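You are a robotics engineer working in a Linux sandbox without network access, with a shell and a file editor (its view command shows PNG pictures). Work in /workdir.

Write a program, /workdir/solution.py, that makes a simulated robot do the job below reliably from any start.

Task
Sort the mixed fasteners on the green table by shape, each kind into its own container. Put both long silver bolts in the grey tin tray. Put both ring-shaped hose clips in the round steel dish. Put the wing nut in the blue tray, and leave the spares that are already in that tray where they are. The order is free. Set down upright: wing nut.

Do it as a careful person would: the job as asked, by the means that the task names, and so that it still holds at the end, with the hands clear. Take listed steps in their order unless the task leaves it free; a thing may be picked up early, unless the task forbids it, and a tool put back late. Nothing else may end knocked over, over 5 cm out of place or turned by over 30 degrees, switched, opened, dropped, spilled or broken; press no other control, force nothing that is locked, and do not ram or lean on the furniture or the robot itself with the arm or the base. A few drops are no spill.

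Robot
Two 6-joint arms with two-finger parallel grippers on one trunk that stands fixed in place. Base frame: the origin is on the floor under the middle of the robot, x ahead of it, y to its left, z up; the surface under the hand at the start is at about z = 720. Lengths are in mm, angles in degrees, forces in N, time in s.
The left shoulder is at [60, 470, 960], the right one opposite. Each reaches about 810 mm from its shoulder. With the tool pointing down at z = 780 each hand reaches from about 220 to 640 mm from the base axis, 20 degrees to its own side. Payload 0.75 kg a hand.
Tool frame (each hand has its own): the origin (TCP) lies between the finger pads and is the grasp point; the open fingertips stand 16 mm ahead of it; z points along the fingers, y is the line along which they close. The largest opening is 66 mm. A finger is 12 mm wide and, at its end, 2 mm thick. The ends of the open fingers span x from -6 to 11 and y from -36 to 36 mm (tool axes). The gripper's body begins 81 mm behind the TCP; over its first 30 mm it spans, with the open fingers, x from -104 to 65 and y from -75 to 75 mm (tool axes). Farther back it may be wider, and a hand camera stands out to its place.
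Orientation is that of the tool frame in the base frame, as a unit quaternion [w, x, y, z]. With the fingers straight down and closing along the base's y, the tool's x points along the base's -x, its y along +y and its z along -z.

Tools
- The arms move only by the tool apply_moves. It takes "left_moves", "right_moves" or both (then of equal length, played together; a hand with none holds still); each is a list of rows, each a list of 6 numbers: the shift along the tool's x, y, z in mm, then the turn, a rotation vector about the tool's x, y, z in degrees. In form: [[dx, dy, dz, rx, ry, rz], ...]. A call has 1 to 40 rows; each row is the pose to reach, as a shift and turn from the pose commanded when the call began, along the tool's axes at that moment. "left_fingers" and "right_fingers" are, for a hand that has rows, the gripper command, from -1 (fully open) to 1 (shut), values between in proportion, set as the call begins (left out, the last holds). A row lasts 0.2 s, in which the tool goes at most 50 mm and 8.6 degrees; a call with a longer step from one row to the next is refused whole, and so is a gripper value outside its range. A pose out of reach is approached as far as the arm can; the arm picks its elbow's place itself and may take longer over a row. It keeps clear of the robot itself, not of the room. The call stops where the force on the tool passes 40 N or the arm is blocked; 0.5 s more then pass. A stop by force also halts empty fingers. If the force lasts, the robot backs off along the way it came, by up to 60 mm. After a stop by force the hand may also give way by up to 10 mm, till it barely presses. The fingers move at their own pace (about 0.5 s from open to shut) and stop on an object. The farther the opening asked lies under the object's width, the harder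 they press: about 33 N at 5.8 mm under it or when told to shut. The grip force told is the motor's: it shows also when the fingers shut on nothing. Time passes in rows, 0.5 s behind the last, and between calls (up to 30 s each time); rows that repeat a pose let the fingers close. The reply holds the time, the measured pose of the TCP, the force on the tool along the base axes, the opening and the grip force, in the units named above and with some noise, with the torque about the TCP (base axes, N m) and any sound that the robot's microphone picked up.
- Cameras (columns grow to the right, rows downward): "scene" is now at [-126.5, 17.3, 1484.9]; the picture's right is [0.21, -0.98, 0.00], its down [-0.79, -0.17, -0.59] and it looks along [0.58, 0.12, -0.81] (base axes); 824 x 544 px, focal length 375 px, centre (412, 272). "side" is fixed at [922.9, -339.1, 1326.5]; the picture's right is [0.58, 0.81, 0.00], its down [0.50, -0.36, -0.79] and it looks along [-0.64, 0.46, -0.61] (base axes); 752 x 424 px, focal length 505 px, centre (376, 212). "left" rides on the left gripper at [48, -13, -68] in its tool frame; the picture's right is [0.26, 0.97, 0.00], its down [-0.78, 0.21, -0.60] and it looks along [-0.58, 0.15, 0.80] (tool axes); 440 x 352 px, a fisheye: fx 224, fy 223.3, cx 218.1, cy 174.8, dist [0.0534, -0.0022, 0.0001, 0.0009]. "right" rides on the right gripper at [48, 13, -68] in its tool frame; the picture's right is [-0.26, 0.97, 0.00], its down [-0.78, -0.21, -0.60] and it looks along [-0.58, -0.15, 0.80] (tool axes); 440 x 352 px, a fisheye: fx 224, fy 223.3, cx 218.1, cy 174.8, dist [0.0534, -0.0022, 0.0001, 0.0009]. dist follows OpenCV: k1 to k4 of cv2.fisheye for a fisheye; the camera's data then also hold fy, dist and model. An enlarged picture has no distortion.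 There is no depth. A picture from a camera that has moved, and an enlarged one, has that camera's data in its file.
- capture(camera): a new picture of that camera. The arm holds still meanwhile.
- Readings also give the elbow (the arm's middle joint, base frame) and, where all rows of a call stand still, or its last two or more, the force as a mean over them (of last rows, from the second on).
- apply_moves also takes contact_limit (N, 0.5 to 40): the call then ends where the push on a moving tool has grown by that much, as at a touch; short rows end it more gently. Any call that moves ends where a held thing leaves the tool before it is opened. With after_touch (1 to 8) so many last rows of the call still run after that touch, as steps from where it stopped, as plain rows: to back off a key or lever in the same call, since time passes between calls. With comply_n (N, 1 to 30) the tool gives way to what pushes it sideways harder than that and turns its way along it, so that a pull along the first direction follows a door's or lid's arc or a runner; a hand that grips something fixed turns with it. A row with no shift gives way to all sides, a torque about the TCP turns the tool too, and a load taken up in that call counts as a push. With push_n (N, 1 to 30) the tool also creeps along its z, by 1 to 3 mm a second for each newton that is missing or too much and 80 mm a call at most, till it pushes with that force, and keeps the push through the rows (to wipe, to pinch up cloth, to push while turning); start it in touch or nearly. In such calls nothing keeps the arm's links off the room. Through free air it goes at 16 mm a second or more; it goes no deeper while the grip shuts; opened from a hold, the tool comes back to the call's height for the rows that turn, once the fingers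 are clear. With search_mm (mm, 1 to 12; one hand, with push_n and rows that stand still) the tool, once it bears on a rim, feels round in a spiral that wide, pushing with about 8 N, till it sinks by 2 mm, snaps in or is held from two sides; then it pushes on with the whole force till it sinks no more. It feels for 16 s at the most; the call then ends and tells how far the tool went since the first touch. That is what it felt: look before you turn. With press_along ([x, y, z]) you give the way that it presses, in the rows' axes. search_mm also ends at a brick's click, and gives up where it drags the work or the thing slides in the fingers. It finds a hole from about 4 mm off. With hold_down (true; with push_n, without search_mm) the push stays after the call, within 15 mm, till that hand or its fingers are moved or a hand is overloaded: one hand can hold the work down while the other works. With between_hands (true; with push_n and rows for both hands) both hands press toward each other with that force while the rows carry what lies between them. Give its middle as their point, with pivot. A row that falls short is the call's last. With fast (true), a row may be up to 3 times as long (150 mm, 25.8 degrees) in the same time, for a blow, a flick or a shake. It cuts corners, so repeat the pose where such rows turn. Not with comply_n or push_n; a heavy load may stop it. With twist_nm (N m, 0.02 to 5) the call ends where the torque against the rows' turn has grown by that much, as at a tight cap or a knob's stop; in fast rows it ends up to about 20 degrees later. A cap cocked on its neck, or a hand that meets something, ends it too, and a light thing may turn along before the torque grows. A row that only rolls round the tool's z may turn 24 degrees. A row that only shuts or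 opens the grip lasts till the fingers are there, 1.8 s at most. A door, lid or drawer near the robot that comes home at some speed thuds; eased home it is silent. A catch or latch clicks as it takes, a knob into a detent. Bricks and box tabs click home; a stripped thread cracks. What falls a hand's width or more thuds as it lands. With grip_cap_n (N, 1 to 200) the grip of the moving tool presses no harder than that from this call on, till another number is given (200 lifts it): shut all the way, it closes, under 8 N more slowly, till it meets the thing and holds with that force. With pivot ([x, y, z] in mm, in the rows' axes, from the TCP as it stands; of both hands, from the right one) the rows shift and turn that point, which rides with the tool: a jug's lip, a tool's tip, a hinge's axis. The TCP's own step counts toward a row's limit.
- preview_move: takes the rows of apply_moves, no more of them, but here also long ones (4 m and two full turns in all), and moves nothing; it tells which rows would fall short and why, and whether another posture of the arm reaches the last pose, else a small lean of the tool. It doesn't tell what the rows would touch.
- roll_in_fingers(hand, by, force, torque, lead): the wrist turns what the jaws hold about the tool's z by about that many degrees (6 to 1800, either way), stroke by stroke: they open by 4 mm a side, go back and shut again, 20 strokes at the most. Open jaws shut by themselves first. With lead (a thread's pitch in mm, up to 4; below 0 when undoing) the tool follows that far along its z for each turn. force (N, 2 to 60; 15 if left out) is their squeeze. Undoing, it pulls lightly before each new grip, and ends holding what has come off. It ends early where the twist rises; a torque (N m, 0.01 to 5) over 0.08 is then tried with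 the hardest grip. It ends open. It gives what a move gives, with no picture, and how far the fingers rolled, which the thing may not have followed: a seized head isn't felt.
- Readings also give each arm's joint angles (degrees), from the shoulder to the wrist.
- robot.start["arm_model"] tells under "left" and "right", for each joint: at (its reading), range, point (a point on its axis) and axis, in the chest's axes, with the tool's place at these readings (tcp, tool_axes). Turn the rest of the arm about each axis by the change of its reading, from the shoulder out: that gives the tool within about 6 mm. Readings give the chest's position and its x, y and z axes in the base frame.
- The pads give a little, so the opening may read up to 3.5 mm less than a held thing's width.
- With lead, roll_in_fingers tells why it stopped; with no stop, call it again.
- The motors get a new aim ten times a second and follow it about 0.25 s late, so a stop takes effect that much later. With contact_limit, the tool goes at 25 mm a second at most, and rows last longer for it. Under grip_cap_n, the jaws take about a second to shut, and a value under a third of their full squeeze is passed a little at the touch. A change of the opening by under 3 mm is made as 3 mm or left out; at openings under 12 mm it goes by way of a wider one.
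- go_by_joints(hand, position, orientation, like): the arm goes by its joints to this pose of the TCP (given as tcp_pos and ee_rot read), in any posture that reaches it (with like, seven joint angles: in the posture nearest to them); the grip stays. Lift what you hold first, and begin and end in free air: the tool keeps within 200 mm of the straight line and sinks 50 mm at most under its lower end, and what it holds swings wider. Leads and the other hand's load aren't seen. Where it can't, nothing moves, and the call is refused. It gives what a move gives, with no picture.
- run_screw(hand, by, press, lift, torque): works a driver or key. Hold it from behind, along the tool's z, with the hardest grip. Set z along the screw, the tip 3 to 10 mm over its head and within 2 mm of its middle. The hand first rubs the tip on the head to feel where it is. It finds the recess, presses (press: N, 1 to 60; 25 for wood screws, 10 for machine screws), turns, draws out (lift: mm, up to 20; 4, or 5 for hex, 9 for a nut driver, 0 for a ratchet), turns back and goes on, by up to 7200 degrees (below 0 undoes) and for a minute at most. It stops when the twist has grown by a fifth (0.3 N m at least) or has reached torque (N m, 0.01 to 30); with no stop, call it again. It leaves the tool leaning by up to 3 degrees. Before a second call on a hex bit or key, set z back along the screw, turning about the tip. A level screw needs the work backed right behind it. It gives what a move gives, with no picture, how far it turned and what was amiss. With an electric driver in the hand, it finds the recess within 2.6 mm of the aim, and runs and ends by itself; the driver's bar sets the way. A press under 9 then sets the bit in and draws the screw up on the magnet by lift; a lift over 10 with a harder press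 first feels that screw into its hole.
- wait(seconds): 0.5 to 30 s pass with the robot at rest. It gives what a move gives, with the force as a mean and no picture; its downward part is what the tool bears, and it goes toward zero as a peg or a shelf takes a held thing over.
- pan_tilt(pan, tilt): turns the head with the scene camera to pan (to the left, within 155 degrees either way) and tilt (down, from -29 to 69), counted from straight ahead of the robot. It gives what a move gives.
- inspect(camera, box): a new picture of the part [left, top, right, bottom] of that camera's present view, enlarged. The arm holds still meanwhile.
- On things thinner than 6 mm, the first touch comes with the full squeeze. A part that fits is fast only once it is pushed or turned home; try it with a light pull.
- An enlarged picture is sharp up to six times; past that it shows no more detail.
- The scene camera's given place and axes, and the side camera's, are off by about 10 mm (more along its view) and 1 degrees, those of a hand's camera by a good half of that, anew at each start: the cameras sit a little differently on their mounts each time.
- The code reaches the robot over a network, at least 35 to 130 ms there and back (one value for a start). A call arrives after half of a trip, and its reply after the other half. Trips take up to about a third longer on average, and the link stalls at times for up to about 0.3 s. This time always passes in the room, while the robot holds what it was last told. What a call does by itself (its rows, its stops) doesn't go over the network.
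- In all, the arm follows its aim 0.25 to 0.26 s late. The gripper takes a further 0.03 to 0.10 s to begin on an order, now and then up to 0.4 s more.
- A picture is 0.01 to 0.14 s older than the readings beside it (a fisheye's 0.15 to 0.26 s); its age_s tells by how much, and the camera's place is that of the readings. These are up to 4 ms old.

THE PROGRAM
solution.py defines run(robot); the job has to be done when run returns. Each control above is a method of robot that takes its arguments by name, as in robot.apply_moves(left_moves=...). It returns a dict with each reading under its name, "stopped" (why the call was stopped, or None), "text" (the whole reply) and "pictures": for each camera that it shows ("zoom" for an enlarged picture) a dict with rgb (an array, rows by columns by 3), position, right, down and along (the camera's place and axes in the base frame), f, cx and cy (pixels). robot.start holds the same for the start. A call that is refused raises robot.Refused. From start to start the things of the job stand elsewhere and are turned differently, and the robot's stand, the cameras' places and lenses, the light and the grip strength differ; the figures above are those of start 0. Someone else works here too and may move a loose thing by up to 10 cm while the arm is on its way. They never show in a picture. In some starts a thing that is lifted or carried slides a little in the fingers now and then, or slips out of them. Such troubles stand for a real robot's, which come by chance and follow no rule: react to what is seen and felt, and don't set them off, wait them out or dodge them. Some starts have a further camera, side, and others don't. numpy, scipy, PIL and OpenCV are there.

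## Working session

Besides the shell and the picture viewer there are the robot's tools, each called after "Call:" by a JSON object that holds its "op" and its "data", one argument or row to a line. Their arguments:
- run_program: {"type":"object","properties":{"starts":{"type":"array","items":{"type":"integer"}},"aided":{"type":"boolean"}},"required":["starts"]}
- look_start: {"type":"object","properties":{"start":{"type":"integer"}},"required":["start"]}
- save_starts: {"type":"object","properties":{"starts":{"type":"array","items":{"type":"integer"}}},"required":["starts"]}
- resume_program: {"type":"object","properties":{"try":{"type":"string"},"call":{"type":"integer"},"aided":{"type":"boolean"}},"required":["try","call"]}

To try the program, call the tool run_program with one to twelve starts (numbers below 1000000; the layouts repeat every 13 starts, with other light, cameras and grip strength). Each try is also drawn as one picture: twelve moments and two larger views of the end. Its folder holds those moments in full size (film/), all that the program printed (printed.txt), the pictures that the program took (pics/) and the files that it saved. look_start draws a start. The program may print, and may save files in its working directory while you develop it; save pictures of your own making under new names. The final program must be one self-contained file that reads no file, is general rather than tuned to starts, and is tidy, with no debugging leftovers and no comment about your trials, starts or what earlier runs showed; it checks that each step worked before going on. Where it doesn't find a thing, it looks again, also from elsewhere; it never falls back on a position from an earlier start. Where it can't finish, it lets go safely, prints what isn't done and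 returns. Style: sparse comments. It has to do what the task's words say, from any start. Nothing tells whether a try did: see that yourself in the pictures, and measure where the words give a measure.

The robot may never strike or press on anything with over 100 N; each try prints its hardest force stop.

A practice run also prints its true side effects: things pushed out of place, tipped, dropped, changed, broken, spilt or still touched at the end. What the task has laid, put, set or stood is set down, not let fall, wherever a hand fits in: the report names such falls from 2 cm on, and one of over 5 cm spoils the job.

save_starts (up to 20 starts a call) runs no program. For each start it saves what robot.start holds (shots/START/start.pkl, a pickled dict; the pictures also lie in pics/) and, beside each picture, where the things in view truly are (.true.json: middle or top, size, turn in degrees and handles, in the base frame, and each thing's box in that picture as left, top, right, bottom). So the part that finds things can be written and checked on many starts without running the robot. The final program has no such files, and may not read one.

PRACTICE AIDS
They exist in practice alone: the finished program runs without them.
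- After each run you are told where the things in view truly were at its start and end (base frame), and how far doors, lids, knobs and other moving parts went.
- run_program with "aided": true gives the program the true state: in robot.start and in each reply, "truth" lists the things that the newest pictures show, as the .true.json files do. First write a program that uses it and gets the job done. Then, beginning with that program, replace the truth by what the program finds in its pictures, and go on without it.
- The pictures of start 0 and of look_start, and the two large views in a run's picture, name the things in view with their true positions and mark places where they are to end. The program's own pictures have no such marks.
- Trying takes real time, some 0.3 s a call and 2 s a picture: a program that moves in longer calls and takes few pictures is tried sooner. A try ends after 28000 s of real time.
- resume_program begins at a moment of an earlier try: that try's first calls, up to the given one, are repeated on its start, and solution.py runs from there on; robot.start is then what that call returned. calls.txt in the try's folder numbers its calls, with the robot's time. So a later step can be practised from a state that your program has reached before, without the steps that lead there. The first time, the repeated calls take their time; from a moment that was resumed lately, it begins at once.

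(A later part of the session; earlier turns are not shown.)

View /workdir/v/sc0.png

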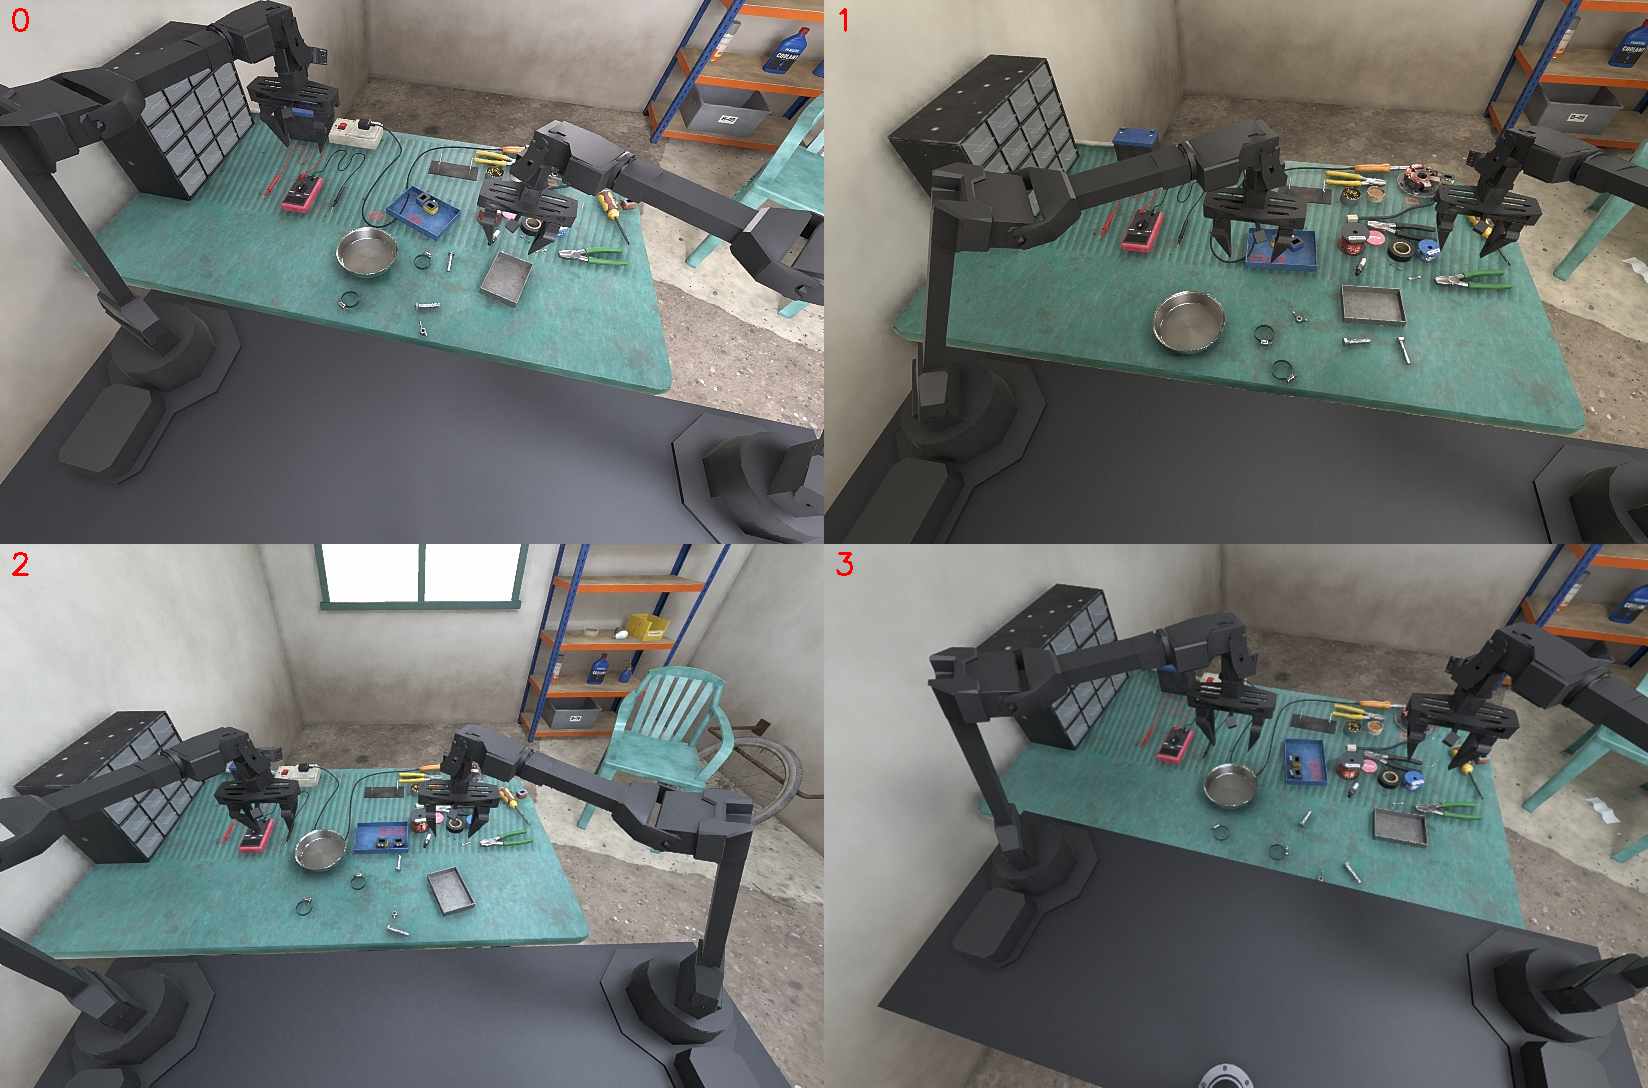

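View /workdir/v/sd0.png

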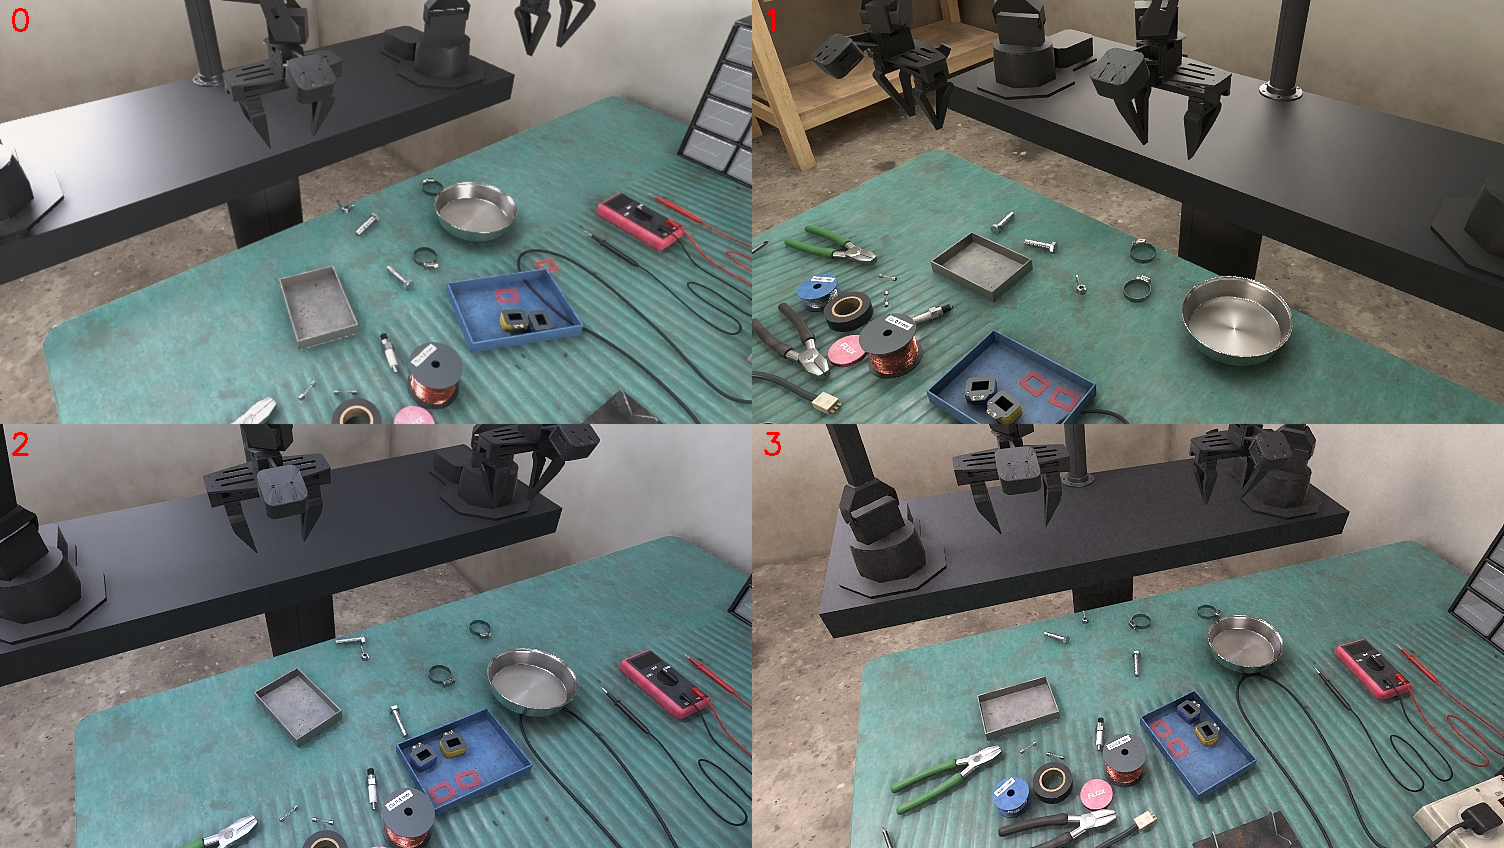

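View /workdir/v/sd4.png

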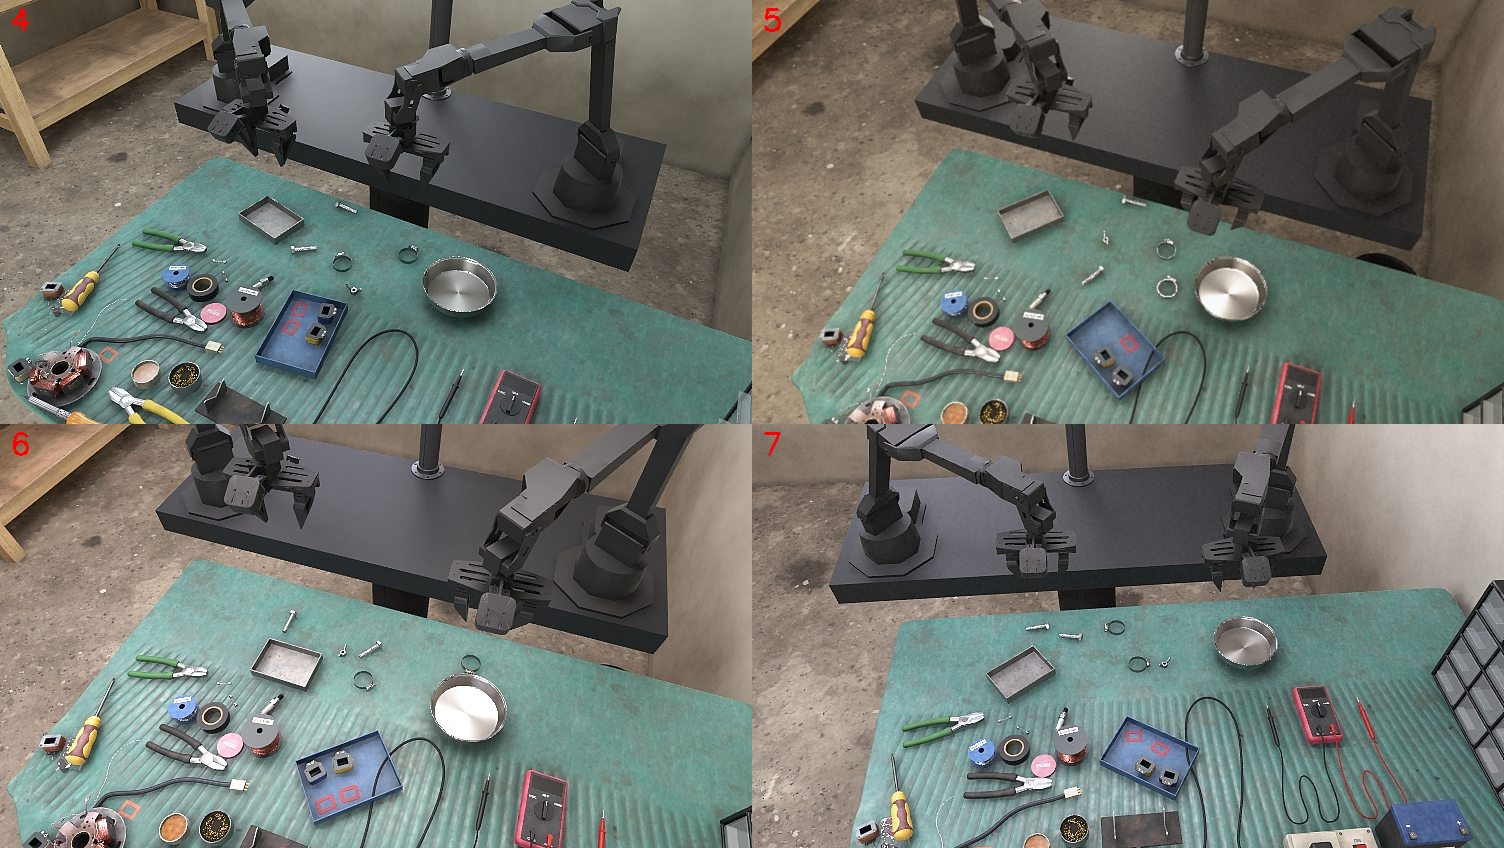

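View /workdir/v/sd8.png

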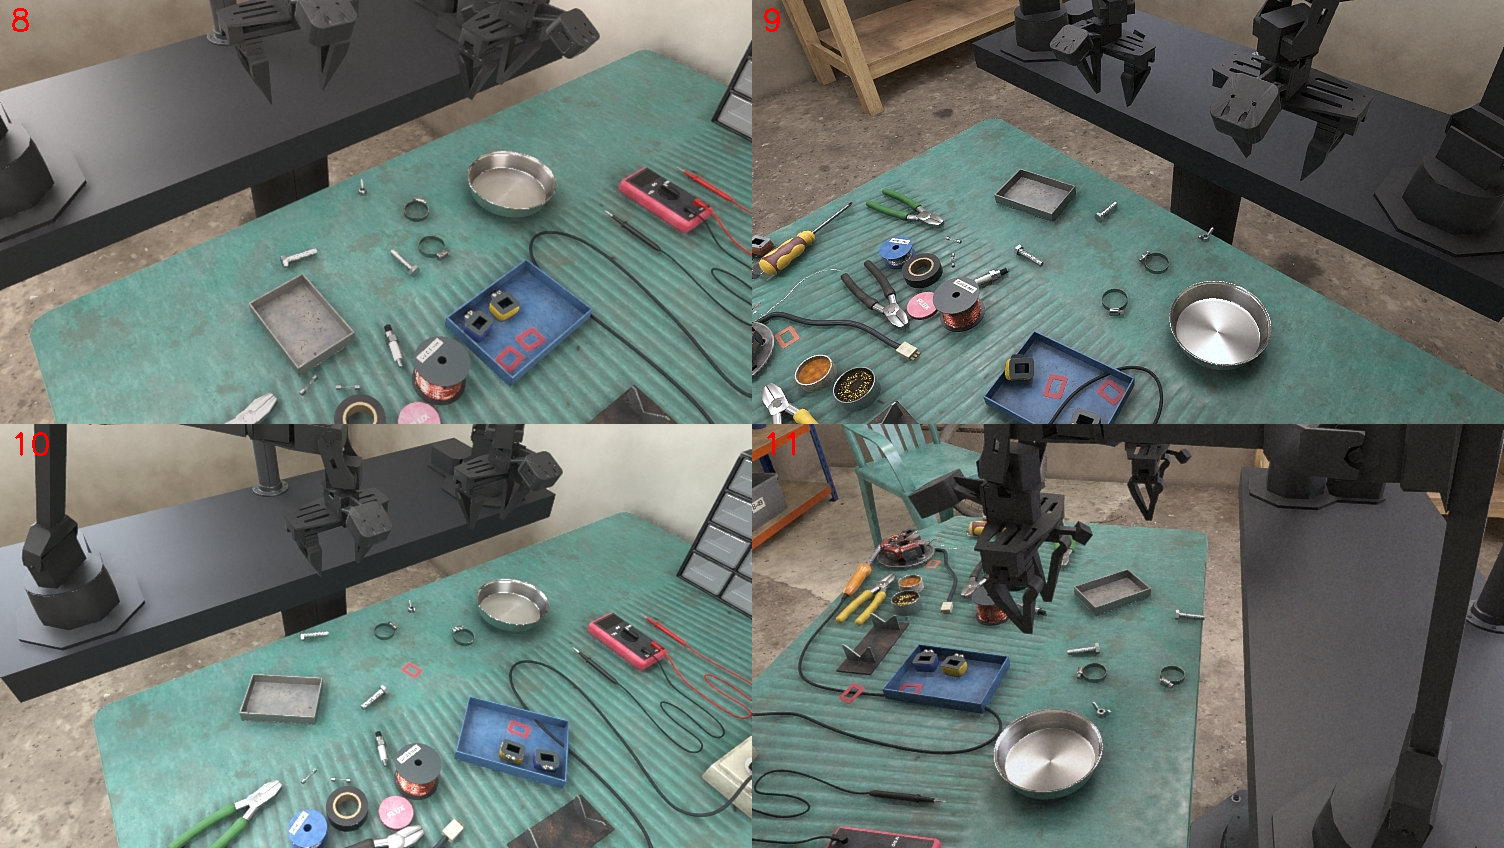

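View /workdir/v/sc4.png

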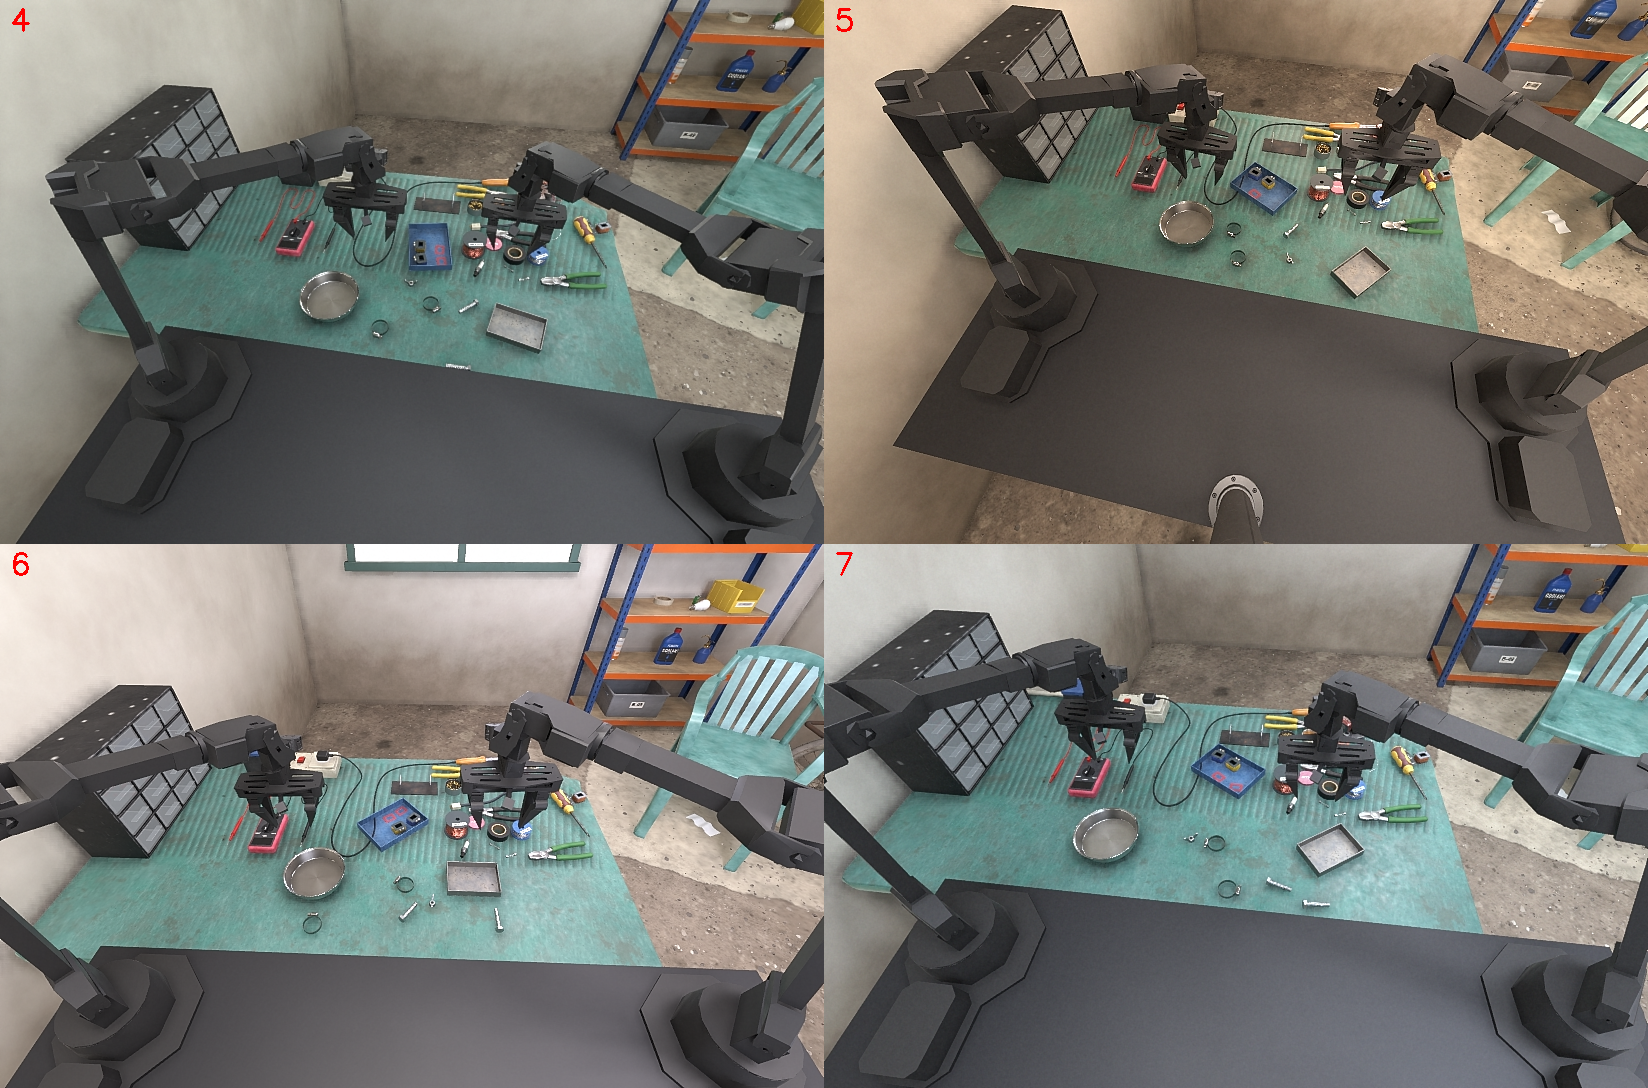

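```bash
cd /workdir; cat > /tmp/mont.py <<'E'
import cv2,numpy as np,pickle
ims=[]
for s in range(6):
    d=pickle.load(open(f'shots/{s}/start.pkl','rb'))
    for cam in('left','right'):
        im=d['pictures'][cam]['rgb'][:,:,::-1].copy()
        cv2.putText(im,str(s)+cam,(10,30),0,1,(0,0,255),2)
        ims.append(im)
cv2.imwrite(f'v/hand.png',np.vstack([np.hstack(ims[i:i+4]) for i in range(0,12,4)]))
E
python3 /tmp/mont.py
```

```text
(no output)
```

View /workdir/v/hand.png

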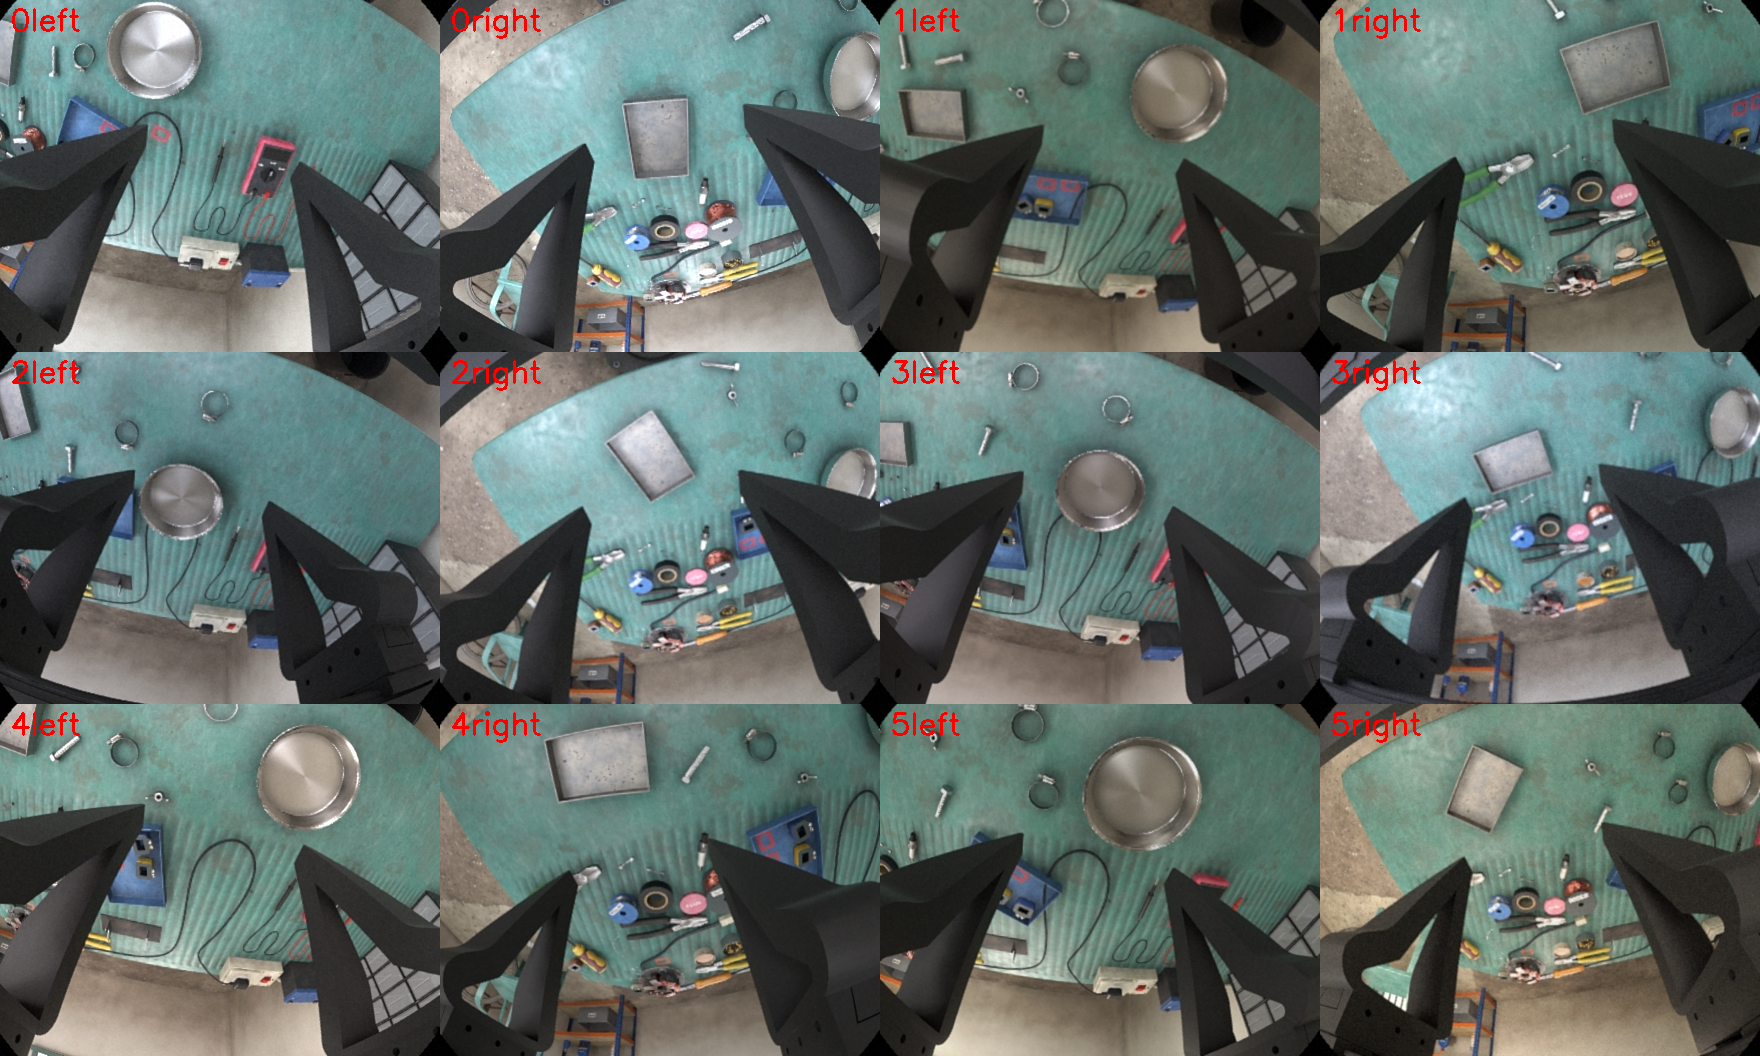

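```bash
cd /workdir; cat > solution.py <<'E'
import numpy as np, pickle, time
from scipy.spatial.transform import Rotation as Rot
def R_of(q): return Rot.from_quat([q[1],q[2],q[3],q[0]]).as_matrix()
def run(robot):
    log=[]
    def L(name,r):
        log.append((name,r)); print('---',name, list(r.get('pictures',{})), r.get('stopped'));print(r['text']); return r
    s=robot.start
    print([k for k in s]); print(dir(robot))
    sc=s['pictures']['scene']
    def proj(c,p):
        d=np.array(p)-c['position']; return c['cx']+c['f']*d@c['right']/(d@c['along']), c['cy']+c['f']*d@c['down']/(d@c['along'])
    for t in s['truth']:
        if t['name'] in('bolt','hose clip','wing nut'):
            u,v=proj(sc,t['centre'])
            r=robot.inspect(camera='scene',box=[int(u-60),int(v-40),int(u+60),int(v+40)])
            log.append(('insp',r)); print({k:(x.shape if k=='rgb' else x) for k,x in r['pictures']['zoom'].items()}, r['text'])
    r=robot.inspect(camera='scene',box=[300,180,560,350]);log.append(('insp',r))
    print({k:(x.shape if k=='rgb' else x) for k,x in r['pictures']['zoom'].items()})
    cmd=[np.array(s['left_tcp_pos']),R_of(s['left_ee_rot'])]
    def goto(p,R,**kw):
        d=cmd[1].T@(np.array(p)-cmd[0]); rv=Rot.from_matrix(cmd[1].T@R).as_rotvec(degrees=True)
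        n=int(max(np.linalg.norm(d)/40,np.linalg.norm(rv)/8))+1
        rows=[list(map(float,np.r_[d,rv]*(i+1)/n)) for i in range(n)]
        r=robot.apply_moves(left_moves=rows,**kw); cmd[0]=np.array(p,float);cmd[1]=R
        print('CMD',p)
        return L('move',r)
    D=np.diag([-1.,1,-1])
    L('prev',robot.preview_move(left_moves=[[0,-300,300,0,0,0],[-200,-400,300,0,0,0]]))
    goto([265,62,850],D)
    L('cap',robot.capture(camera='left'))
    goto([265,62,790],D)
    L('cap',robot.capture(camera='left'))
    r=L('insp',robot.inspect(camera='left',box=[150,30,290,170]))
    print({k:(x.shape if k=='rgb' else x) for k,x in r['pictures']['zoom'].items()})
    goto([330,65,790],D)
    r=L('insp',robot.inspect(camera='left',box=[120,0,320,200]))
    goto([304,246,790],D)
    r=L('insp',robot.inspect(camera='left',box=[120,0,320,200]))
    goto([304,246,790],D,left_fingers=0.0)
    r=L('insp',robot.inspect(camera='left',box=[120,40,320,240]))
    goto([304,246,790],D,left_fingers=1.0)
    r=L('insp',robot.inspect(camera='left',box=[120,40,320,240]))
    pickle.dump(log,open('log.pkl','wb'))
E
```

```text
(no output)
```

Call:
{"op": "run_program", "data": {
  "starts": [0],
  "aided": true
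}}

```text
start 0: the program ran to its end; ended at 9 s after 20 calls; force stops 0; side effects: none; picture: runs/002_start0/film.png
truly, at the start (base frame, mm): bolt middle [330.0, 65.0, 729.0], turned -72.0 degrees; tin scrap tray middle [449.0, -108.0, 731.0], turned -15.0 degrees; bolt middle [470.0, 35.0, 729.0], turned 180.0 degrees; hose clip middle [304.0, 246.0, 726.0], turned -118.0 degrees; steel parts dish middle [433.0, 237.0, 741.0], turned 89.0 degrees; hose clip middle [460.0, 100.0, 726.0], turned 65.0 degrees; wing nut middle [265.0, 62.0, 730.0], turned -146.0 degrees; blue spares tray middle [624.0, 133.0, 731.0], turned -114.0 degrees; spark plug middle [582.0, -68.0, 728.0], turned 160.0 degrees; clear glass fuse middle [565.0, -190.0, 723.0], turned 110.0 degrees; blown glass fuse middle [595.0, -150.0, 723.0], turned 55.0 degrees; spare fibre washer middle [589.0, 261.0, 720.0], turned -106.0 degrees; multimeter dial middle [618.0, 485.0, 751.0], turned to -0.0 degrees (shut -48.0, open 48.0); black test probe middle [625.0, 385.0, 725.0], turned -180.0 degrees; copper wire reel middle [653.0, -47.0, 744.0], turned 100.0 degrees; pink multimeter middle [615.0, 485.0, 738.0], turned 90.0 degrees
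truly, at the end (base frame, mm): bolt middle [330.0, 65.0, 729.0], turned -72.0 degrees; tin scrap tray middle [449.0, -108.0, 731.0], turned -15.0 degrees; bolt middle [470.0, 35.0, 729.0], turned 180.0 degrees; hose clip middle [304.0, 246.0, 726.0], turned -118.0 degrees; steel parts dish middle [433.0, 237.0, 741.0], turned 89.0 degrees; hose clip middle [460.0, 100.0, 726.0], turned 65.0 degrees; wing nut middle [274.0, 143.0, 730.0], turned -143.0 degrees; blue spares tray middle [624.0, 133.0, 731.0], turned -114.0 degrees; spare fibre washer middle [589.0, 261.0, 720.0], turned -106.0 degrees; spare fibre washer middle [599.0, 153.0, 722.0], turned -121.0 degrees; spark plug middle [582.0, -68.0, 728.0], turned 160.0 degrees; clear glass fuse middle [565.0, -190.0, 723.0], turned 110.0 degrees; blown glass fuse middle [595.0, -150.0, 723.0], turned 55.0 degrees; black test probe middle [625.0, 385.0, 725.0], turned -180.0 degrees; yellow spare coil middle [647.0, 116.0, 733.0], turned -122.0 degrees; blue spare coil middle [673.0, 147.0, 732.0], turned 150.0 degrees
truly, parts that move: multimeter dial turns from -48 (shut) to 48 (open) degrees: -0 at the start, -0 to -0 on the way, -0 at the end
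0, 43.3]
left_elbow: [173.9, 365.0, 1224.0]
right_tcp_pos: [346.3, -72.6, 970.8]
right_ee_rot: [-0.004, -0.001, 1.0, -0.006]
right_wrist_force: [0.7, 0.2, 0.1]
right_torque: [0.02, 0.0, 0.01]
right_width: 66.0
right_grip_force: 0.0
right_joint angles: [54.2, 28.1, 0.0, 66.9, 0.0, 85.9, 54.1]
right_elbow: [172.8, -313.0, 1197.0]
left joints allow a turn about the tool's z of: [210.0, -130.0]
chest position: [-0.0, 0.1, 959.9]
chest axes: [[1.0, 0.0, 0.0], [0.0, 1.0, 0.0], [0.0, 0.0, 1.0]]
head pan, tilt: [12.2, 53.8]
--- insp ['zoom'] None
1.68 times; it has an f, cx and cy of its own
CMD [304, 246, 790]
--- move [] None
clock: 7.9
left_tcp_pos: [303.6, 247.3, 784.4]
left_ee_rot: [-0.005, 0.001, 1.0, 0.007]
left_wrist_force: [9.1, -9.7, -7.9]
left_mean force: [9.83, -10.33, -8.01]
left_torque: [0.3, 0.2, -0.07]
left_width: 33.0
left_grip_force: 0.0
left_joint angles: [42.6, 19.0, 0.0, 124.2, -0.3, 37.8, 42.7]
left_elbow: [172.9, 366.0, 1224.1]
right_tcp_pos: [346.3, -72.6, 970.8]
right_ee_rot: [-0.004, -0.001, 1.0, -0.006]
right_wrist_force: [0.2, -0.7, -0.3]
right_mean force: [-0.39, -0.1, -0.4]
right_torque: [0.01, -0.02, -0.03]
right_width: 66.0
right_grip_force: 0.1
right_joint angles: [54.2, 28.1, 0.0, 66.9, 0.0, 85.9, 54.1]
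right_elbow: [172.8, -313.0, 1197.0]
left joints allow a turn about the tool's z of: [210.0, -130.0]
chest position: [-0.0, 0.1, 959.9]
chest axes: [[1.0, 0.0, 0.0], [0.0, 1.0, 0.0], [0.0, 0.0, 1.0]]
head pan, tilt: [12.2, 53.8]
--- insp ['zoom'] None
1.84 times; it has an f, cx and cy of its own
CMD [304, 246, 790]
--- move [] None
clock: 8.9
left_tcp_pos: [304.4, 247.8, 784.6]
left_ee_rot: [-0.003, 0.0, 1.0, 0.009]
left_wrist_force: [9.0, -8.2, -7.0]
left_mean force: [9.28, -8.28, -7.42]
left_torque: [0.21, 0.35, 0.06]
left_width: 0.0
left_grip_force: 26.4
left_joint angles: [42.6, 18.9, 0.0, 124.3, -0.8, 37.8, 43.1]
left_elbow: [172.9, 366.0, 1224.1]
right_tcp_pos: [346.3, -72.6, 970.8]
right_ee_rot: [-0.004, -0.001, 1.0, -0.006]
right_wrist_force: [-0.9, -0.3, -0.8]
right_mean force: [-0.16, -0.43, -0.2]
right_torque: [0.0, 0.03, 0.01]
right_width: 66.0
right_grip_force: 0.0
right_joint angles: [54.2, 28.1, 0.0, 66.9, 0.0, 85.9, 54.1]
right_elbow: [172.8, -313.0, 1197.0]
left joints allow a turn about the tool's z of: [210.0, -130.0]
chest position: [-0.0, 0.1, 959.9]
chest axes: [[1.0, 0.0, 0.0], [0.0, 1.0, 0.0], [0.0, 0.0, 1.0]]
head pan, tilt: [12.2, 53.8]
--- insp ['zoom'] None
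1.84 times; it has an f, cx and cy of its own
```

```bash
cd /workdir; ls runs/002_start0 runs/002_start0/pics runs/002_start0/film; cat runs/002_start0/calls.txt | cut -c1-200; grep -v -E "^right_|^chest|^head|elbow" runs/002_start0/printed.txt | cut -c1-420 | head -120
```

```text
runs/002_start0:
calls.txt
film
film.png
log.pkl
pics
printed.txt
solution.py

runs/002_start0/film:
00_0s.png
01_0s.png
02_0s.png
03_5s.png
04_5s.png
05_5s.png
06_5s.png
07_5s.png
08_5s.png
09_9s.png
10_9s.png
11_9s.png

runs/002_start0/pics:
000_left.json
000_left.png
000_right.json
000_right.png
000_scene.json
000_scene.png
000_side.json
000_side.png
001_zoom.json
001_zoom.png
002_zoom.json
002_zoom.png
003_zoom.json
003_zoom.png
004_zoom.json
004_zoom.png
005_zoom.json
005_zoom.png
006_zoom.json
006_zoom.png
009_left.json
009_left.png
011_left.json
011_left.png
012_zoom.json
012_zoom.png
015_zoom.json
015_zoom.png
017_zoom.json
017_zoom.png
019_zoom.json
019_zoom.png
021_zoom.json
021_zoom.png
1 0.1 s inspect
2 0.2 s inspect
3 0.2 s inspect
4 0.3 s inspect
5 0.4 s inspect
6 0.5 s inspect
7 0.6 s preview_move
8 3.1 s apply_moves
9 3.2 s capture
10 4.1 s apply_moves
11 4.2 s capture
12 4.3 s inspect
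13 5.2 s apply_moves
14 5.3 s inspect
15 6.8 s apply_moves
16 6.9 s inspect
17 7.9 s apply_moves
18 7.9 s inspect
19 8.9 s apply_moves
20 8.9 s inspect
['Refused', '__class__', '__delattr__', '__dict__', '__dir__', '__doc__', '__eq__', '__firstlineno__', '__format__', '__ge__', '__getattr__', '__getattribute__', '__getstate__', '__gt__', '__hash__', '__init__', '__init_subclass__', '__le__', '__lt__', '__module__', '__ne__', '__new__', '__reduce__', '__reduce_ex__', '__repr__', '__setattr__', '__sizeof__', '__static_attributes__', '__str__', '__subclasshook__', '__w
{'position': array([-126.5,   17.3, 1484.9]), 'right': array([ 0.2109, -0.9775,  0.    ]), 'down': array([-0.7886, -0.1701, -0.5909]), 'along': array([ 0.5776,  0.1246, -0.8067]), 'f': 2552.1, 'cx': 269.2, 'cy': 47.6, 'age_s': 0.109, 'rgb': (544, 824, 3)} 6.80 times; it has an f, cx and cy of its own
{'position': array([-126.5,   17.3, 1484.9]), 'right': array([ 0.2109, -0.9775,  0.    ]), 'down': array([-0.7886, -0.1701, -0.5909]), 'along': array([ 0.5776,  0.1246, -0.8067]), 'f': 2552.1, 'cx': 126.4, 'cy': 346.8, 'age_s': 0.088, 'rgb': (544, 824, 3)} 6.80 times; it has an f, cx and cy of its own
{'position': array([-126.5,   17.3, 1484.9]), 'right': array([ 0.2109, -0.9775,  0.    ]), 'down': array([-0.7886, -0.1701, -0.5909]), 'along': array([ 0.5776,  0.1246, -0.8067]), 'f': 2552.1, 'cx': 799.6, 'cy': 74.8, 'age_s': 0.111, 'rgb': (544, 824, 3)} 6.80 times; it has an f, cx and cy of its own
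{'position': array([-126.5,   17.3, 1484.9]), 'right': array([ 0.2109, -0.9775,  0.    ]), 'down': array([-0.7886, -0.1701, -0.5909]), 'along': array([ 0.5776,  0.1246, -0.8067]), 'f': 2552.1, 'cx': 303.2, 'cy': 346.8, 'age_s': 0.105, 'rgb': (544, 824, 3)} 6.80 times; it has an f, cx and cy of its own
{'position': array([-126.5,   17.3, 1484.9]), 'right': array([ 0.2109, -0.9775,  0.    ]), 'down': array([-0.7886, -0.1701, -0.5909]), 'along': array([ 0.5776,  0.1246, -0.8067]), 'f': 2552.1, 'cx': 296.4, 'cy': -115.6, 'age_s': 0.094, 'rgb': (544, 824, 3)} 6.80 times; it has an f, cx and cy of its own
{'position': array([-126.5,   17.3, 1484.9]), 'right': array([ 0.2109, -0.9775,  0.    ]), 'down': array([-0.7886, -0.1701, -0.5909]), 'along': array([ 0.5776,  0.1246, -0.8067]), 'f': 1189.4, 'cx': 355.0, 'cy': 294.2, 'age_s': 0.107, 'rgb': (544, 824, 3)}
--- prev [] None
left hand would fall short: row 2 (row 2: joint 2 at its end (1 is at the shoulder); short by 198.0 mm and 0.0 degrees; no clear posture reaches the last pose from here)
CMD [265, 62, 850]
--- move [] None
clock: 3.1
left_tcp_pos: [266.8, 66.5, 852.2]
left_ee_rot: [0.001, -0.002, 1.0, 0.006]
left_wrist_force: [-6.3, 13.9, 0.4]
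left_torque: [0.37, 0.27, 0.02]
left_width: 66.0
left_grip_force: 0.1
left_joint angles: [63.0, 27.9, 0.0, 91.1, -0.4, 61.6, 63.4]
left joints allow a turn about the tool's z of: [240.0, -110.0]
--- cap ['left'] None
taken
CMD [265, 62, 790]
--- move [] None
clock: 4.1
left_tcp_pos: [269.7, 60.3, 796.7]
left_ee_rot: [0.007, -0.002, 1.0, -0.002]
left_wrist_force: [1.6, -2.7, 6.1]
left_torque: [0.28, 0.23, 0.04]
left_width: 66.0
left_grip_force: 0.0
left_joint angles: [63.2, 34.1, 0.0, 92.5, -0.7, 53.0, 63.7]
left joints allow a turn about the tool's z of: [240.0, -110.0]
--- cap ['left'] None
taken
--- insp ['zoom'] None
2.65 times; it has an f, cx and cy of its own
{'position': array([221.4,  47.7, 864.1]), 'right': array([-0.2589,  0.9658, -0.0067]), 'down': array([0.7666, 0.2097, 0.6069]), 'along': array([ 0.5876,  0.152 , -0.7947]), 'f': 593.7, 'cx': 213.5, 'cy': 452.6, 'age_s': 0.2, 'rgb': (440, 440, 3)}
CMD [330, 65, 790]
--- move [] None
clock: 5.2
left_tcp_pos: [329.9, 66.9, 792.4]
left_ee_rot: [0.007, -0.001, 1.0, 0.001]
left_wrist_force: [-9.5, 14.5, 1.8]
left_torque: [-0.34, -0.21, 0.02]
left_width: 66.0
left_grip_force: 0.1
left_joint angles: [56.5, 38.5, 0.0, 84.9, -0.8, 56.3, 57.0]
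left joints allow a turn about the tool's z of: [230.0, -110.0]
--- insp ['zoom'] None
1.68 times; it has an f, cx and cy of its own
CMD [304, 246, 790]
--- move [] None
clock: 6.8
left_tcp_pos: [304.1, 246.3, 784.1]
left_ee_rot: [-0.004, 0.0, 1.0, 0.01]
left_wrist_force: [8.8, -9.2, -7.3]
left_torque: [0.29, 0.24, -0.06]
left_width: 66.0
left_grip_force: 0.1
left_joint angles: [42.8, 19.2, 0.0, 123.9, -0.8, 38.0, 43.3]
left joints allow a turn about the tool's z of: [210.0, -130.0]
--- insp ['zoom'] None
1.68 times; it has an f, cx and cy of its own
CMD [304, 246, 790]
--- move [] None
clock: 7.9
left_tcp_pos: [303.6, 247.3, 784.4]
left_ee_rot: [-0.005, 0.001, 1.0, 0.007]
left_wrist_force: [9.1, -9.7, -7.9]
left_mean force: [9.83, -10.33, -8.01]
left_torque: [0.3, 0.2, -0.07]
left_width: 33.0
left_grip_force: 0.0
left_joint angles: [42.6, 19.0, 0.0, 124.2, -0.3, 37.8, 42.7]
left joints allow a turn about the tool's z of: [210.0, -130.0]
--- insp ['zoom'] None
1.84 times; it has an f, cx and cy of its own
CMD [304, 246, 790]
--- move [] None
clock: 8.9
left_tcp_pos: [304.4, 247.8, 784.6]
left_ee_rot: [-0.003, 0.0, 1.0, 0.009]
left_wrist_force: [9.0, -8.2, -7.0]
left_mean force: [9.28, -8.28, -7.42]
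left_torque: [0.21, 0.35, 0.06]
left_width: 0.0
left_grip_force: 26.4
left_joint angles: [42.6, 18.9, 0.0, 124.3, -0.8, 37.8, 43.1]
left joints allow a turn about the tool's z of: [210.0, -130.0]
--- insp ['zoom'] None
1.84 times; it has an f, cx and cy of its own
```

```bash
cd /workdir; cat > /tmp/m.py <<'E'
import cv2,numpy as np,sys
def mont(files,out,cols,size=None):
    ims=[cv2.imread(f) if isinstance(f,str) else f for f in files]
    h=max(i.shape[0] for i in ims);w=max(i.shape[1] for i in ims)
    o=[]
    for i in ims:
        c=np.zeros((h,w,3),np.uint8);c[:i.shape[0],:i.shape[1]]=i;o.append(c)
    while len(o)%cols:o.append(np.zeros((h,w,3),np.uint8))
    m=np.vstack([np.hstack(o[i:i+cols]) for i in range(0,len(o),cols)])
    if size: m=cv2.resize(m,None,fx=size,fy=size,interpolation=cv2.INTER_AREA)
    cv2.imwrite(out,m)
if __name__=='__main__': mont(sys.argv[3:],sys.argv[1],int(sys.argv[2]))
E
cp /tmp/m.py mont.py; P=runs/002_start0/pics; python3 mont.py v/a.png 2 $P/001_zoom.png $P/003_zoom.png $P/005_zoom.png $P/006_zoom.png;  python3 mont.py v/b.png 4 $P/009_left.png $P/011_left.png $P/012_zoom.png $P/015_zoom.png $P/017_zoom.png $P/019_zoom.png $P/021_zoom.png
```

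```text
(no output)
```

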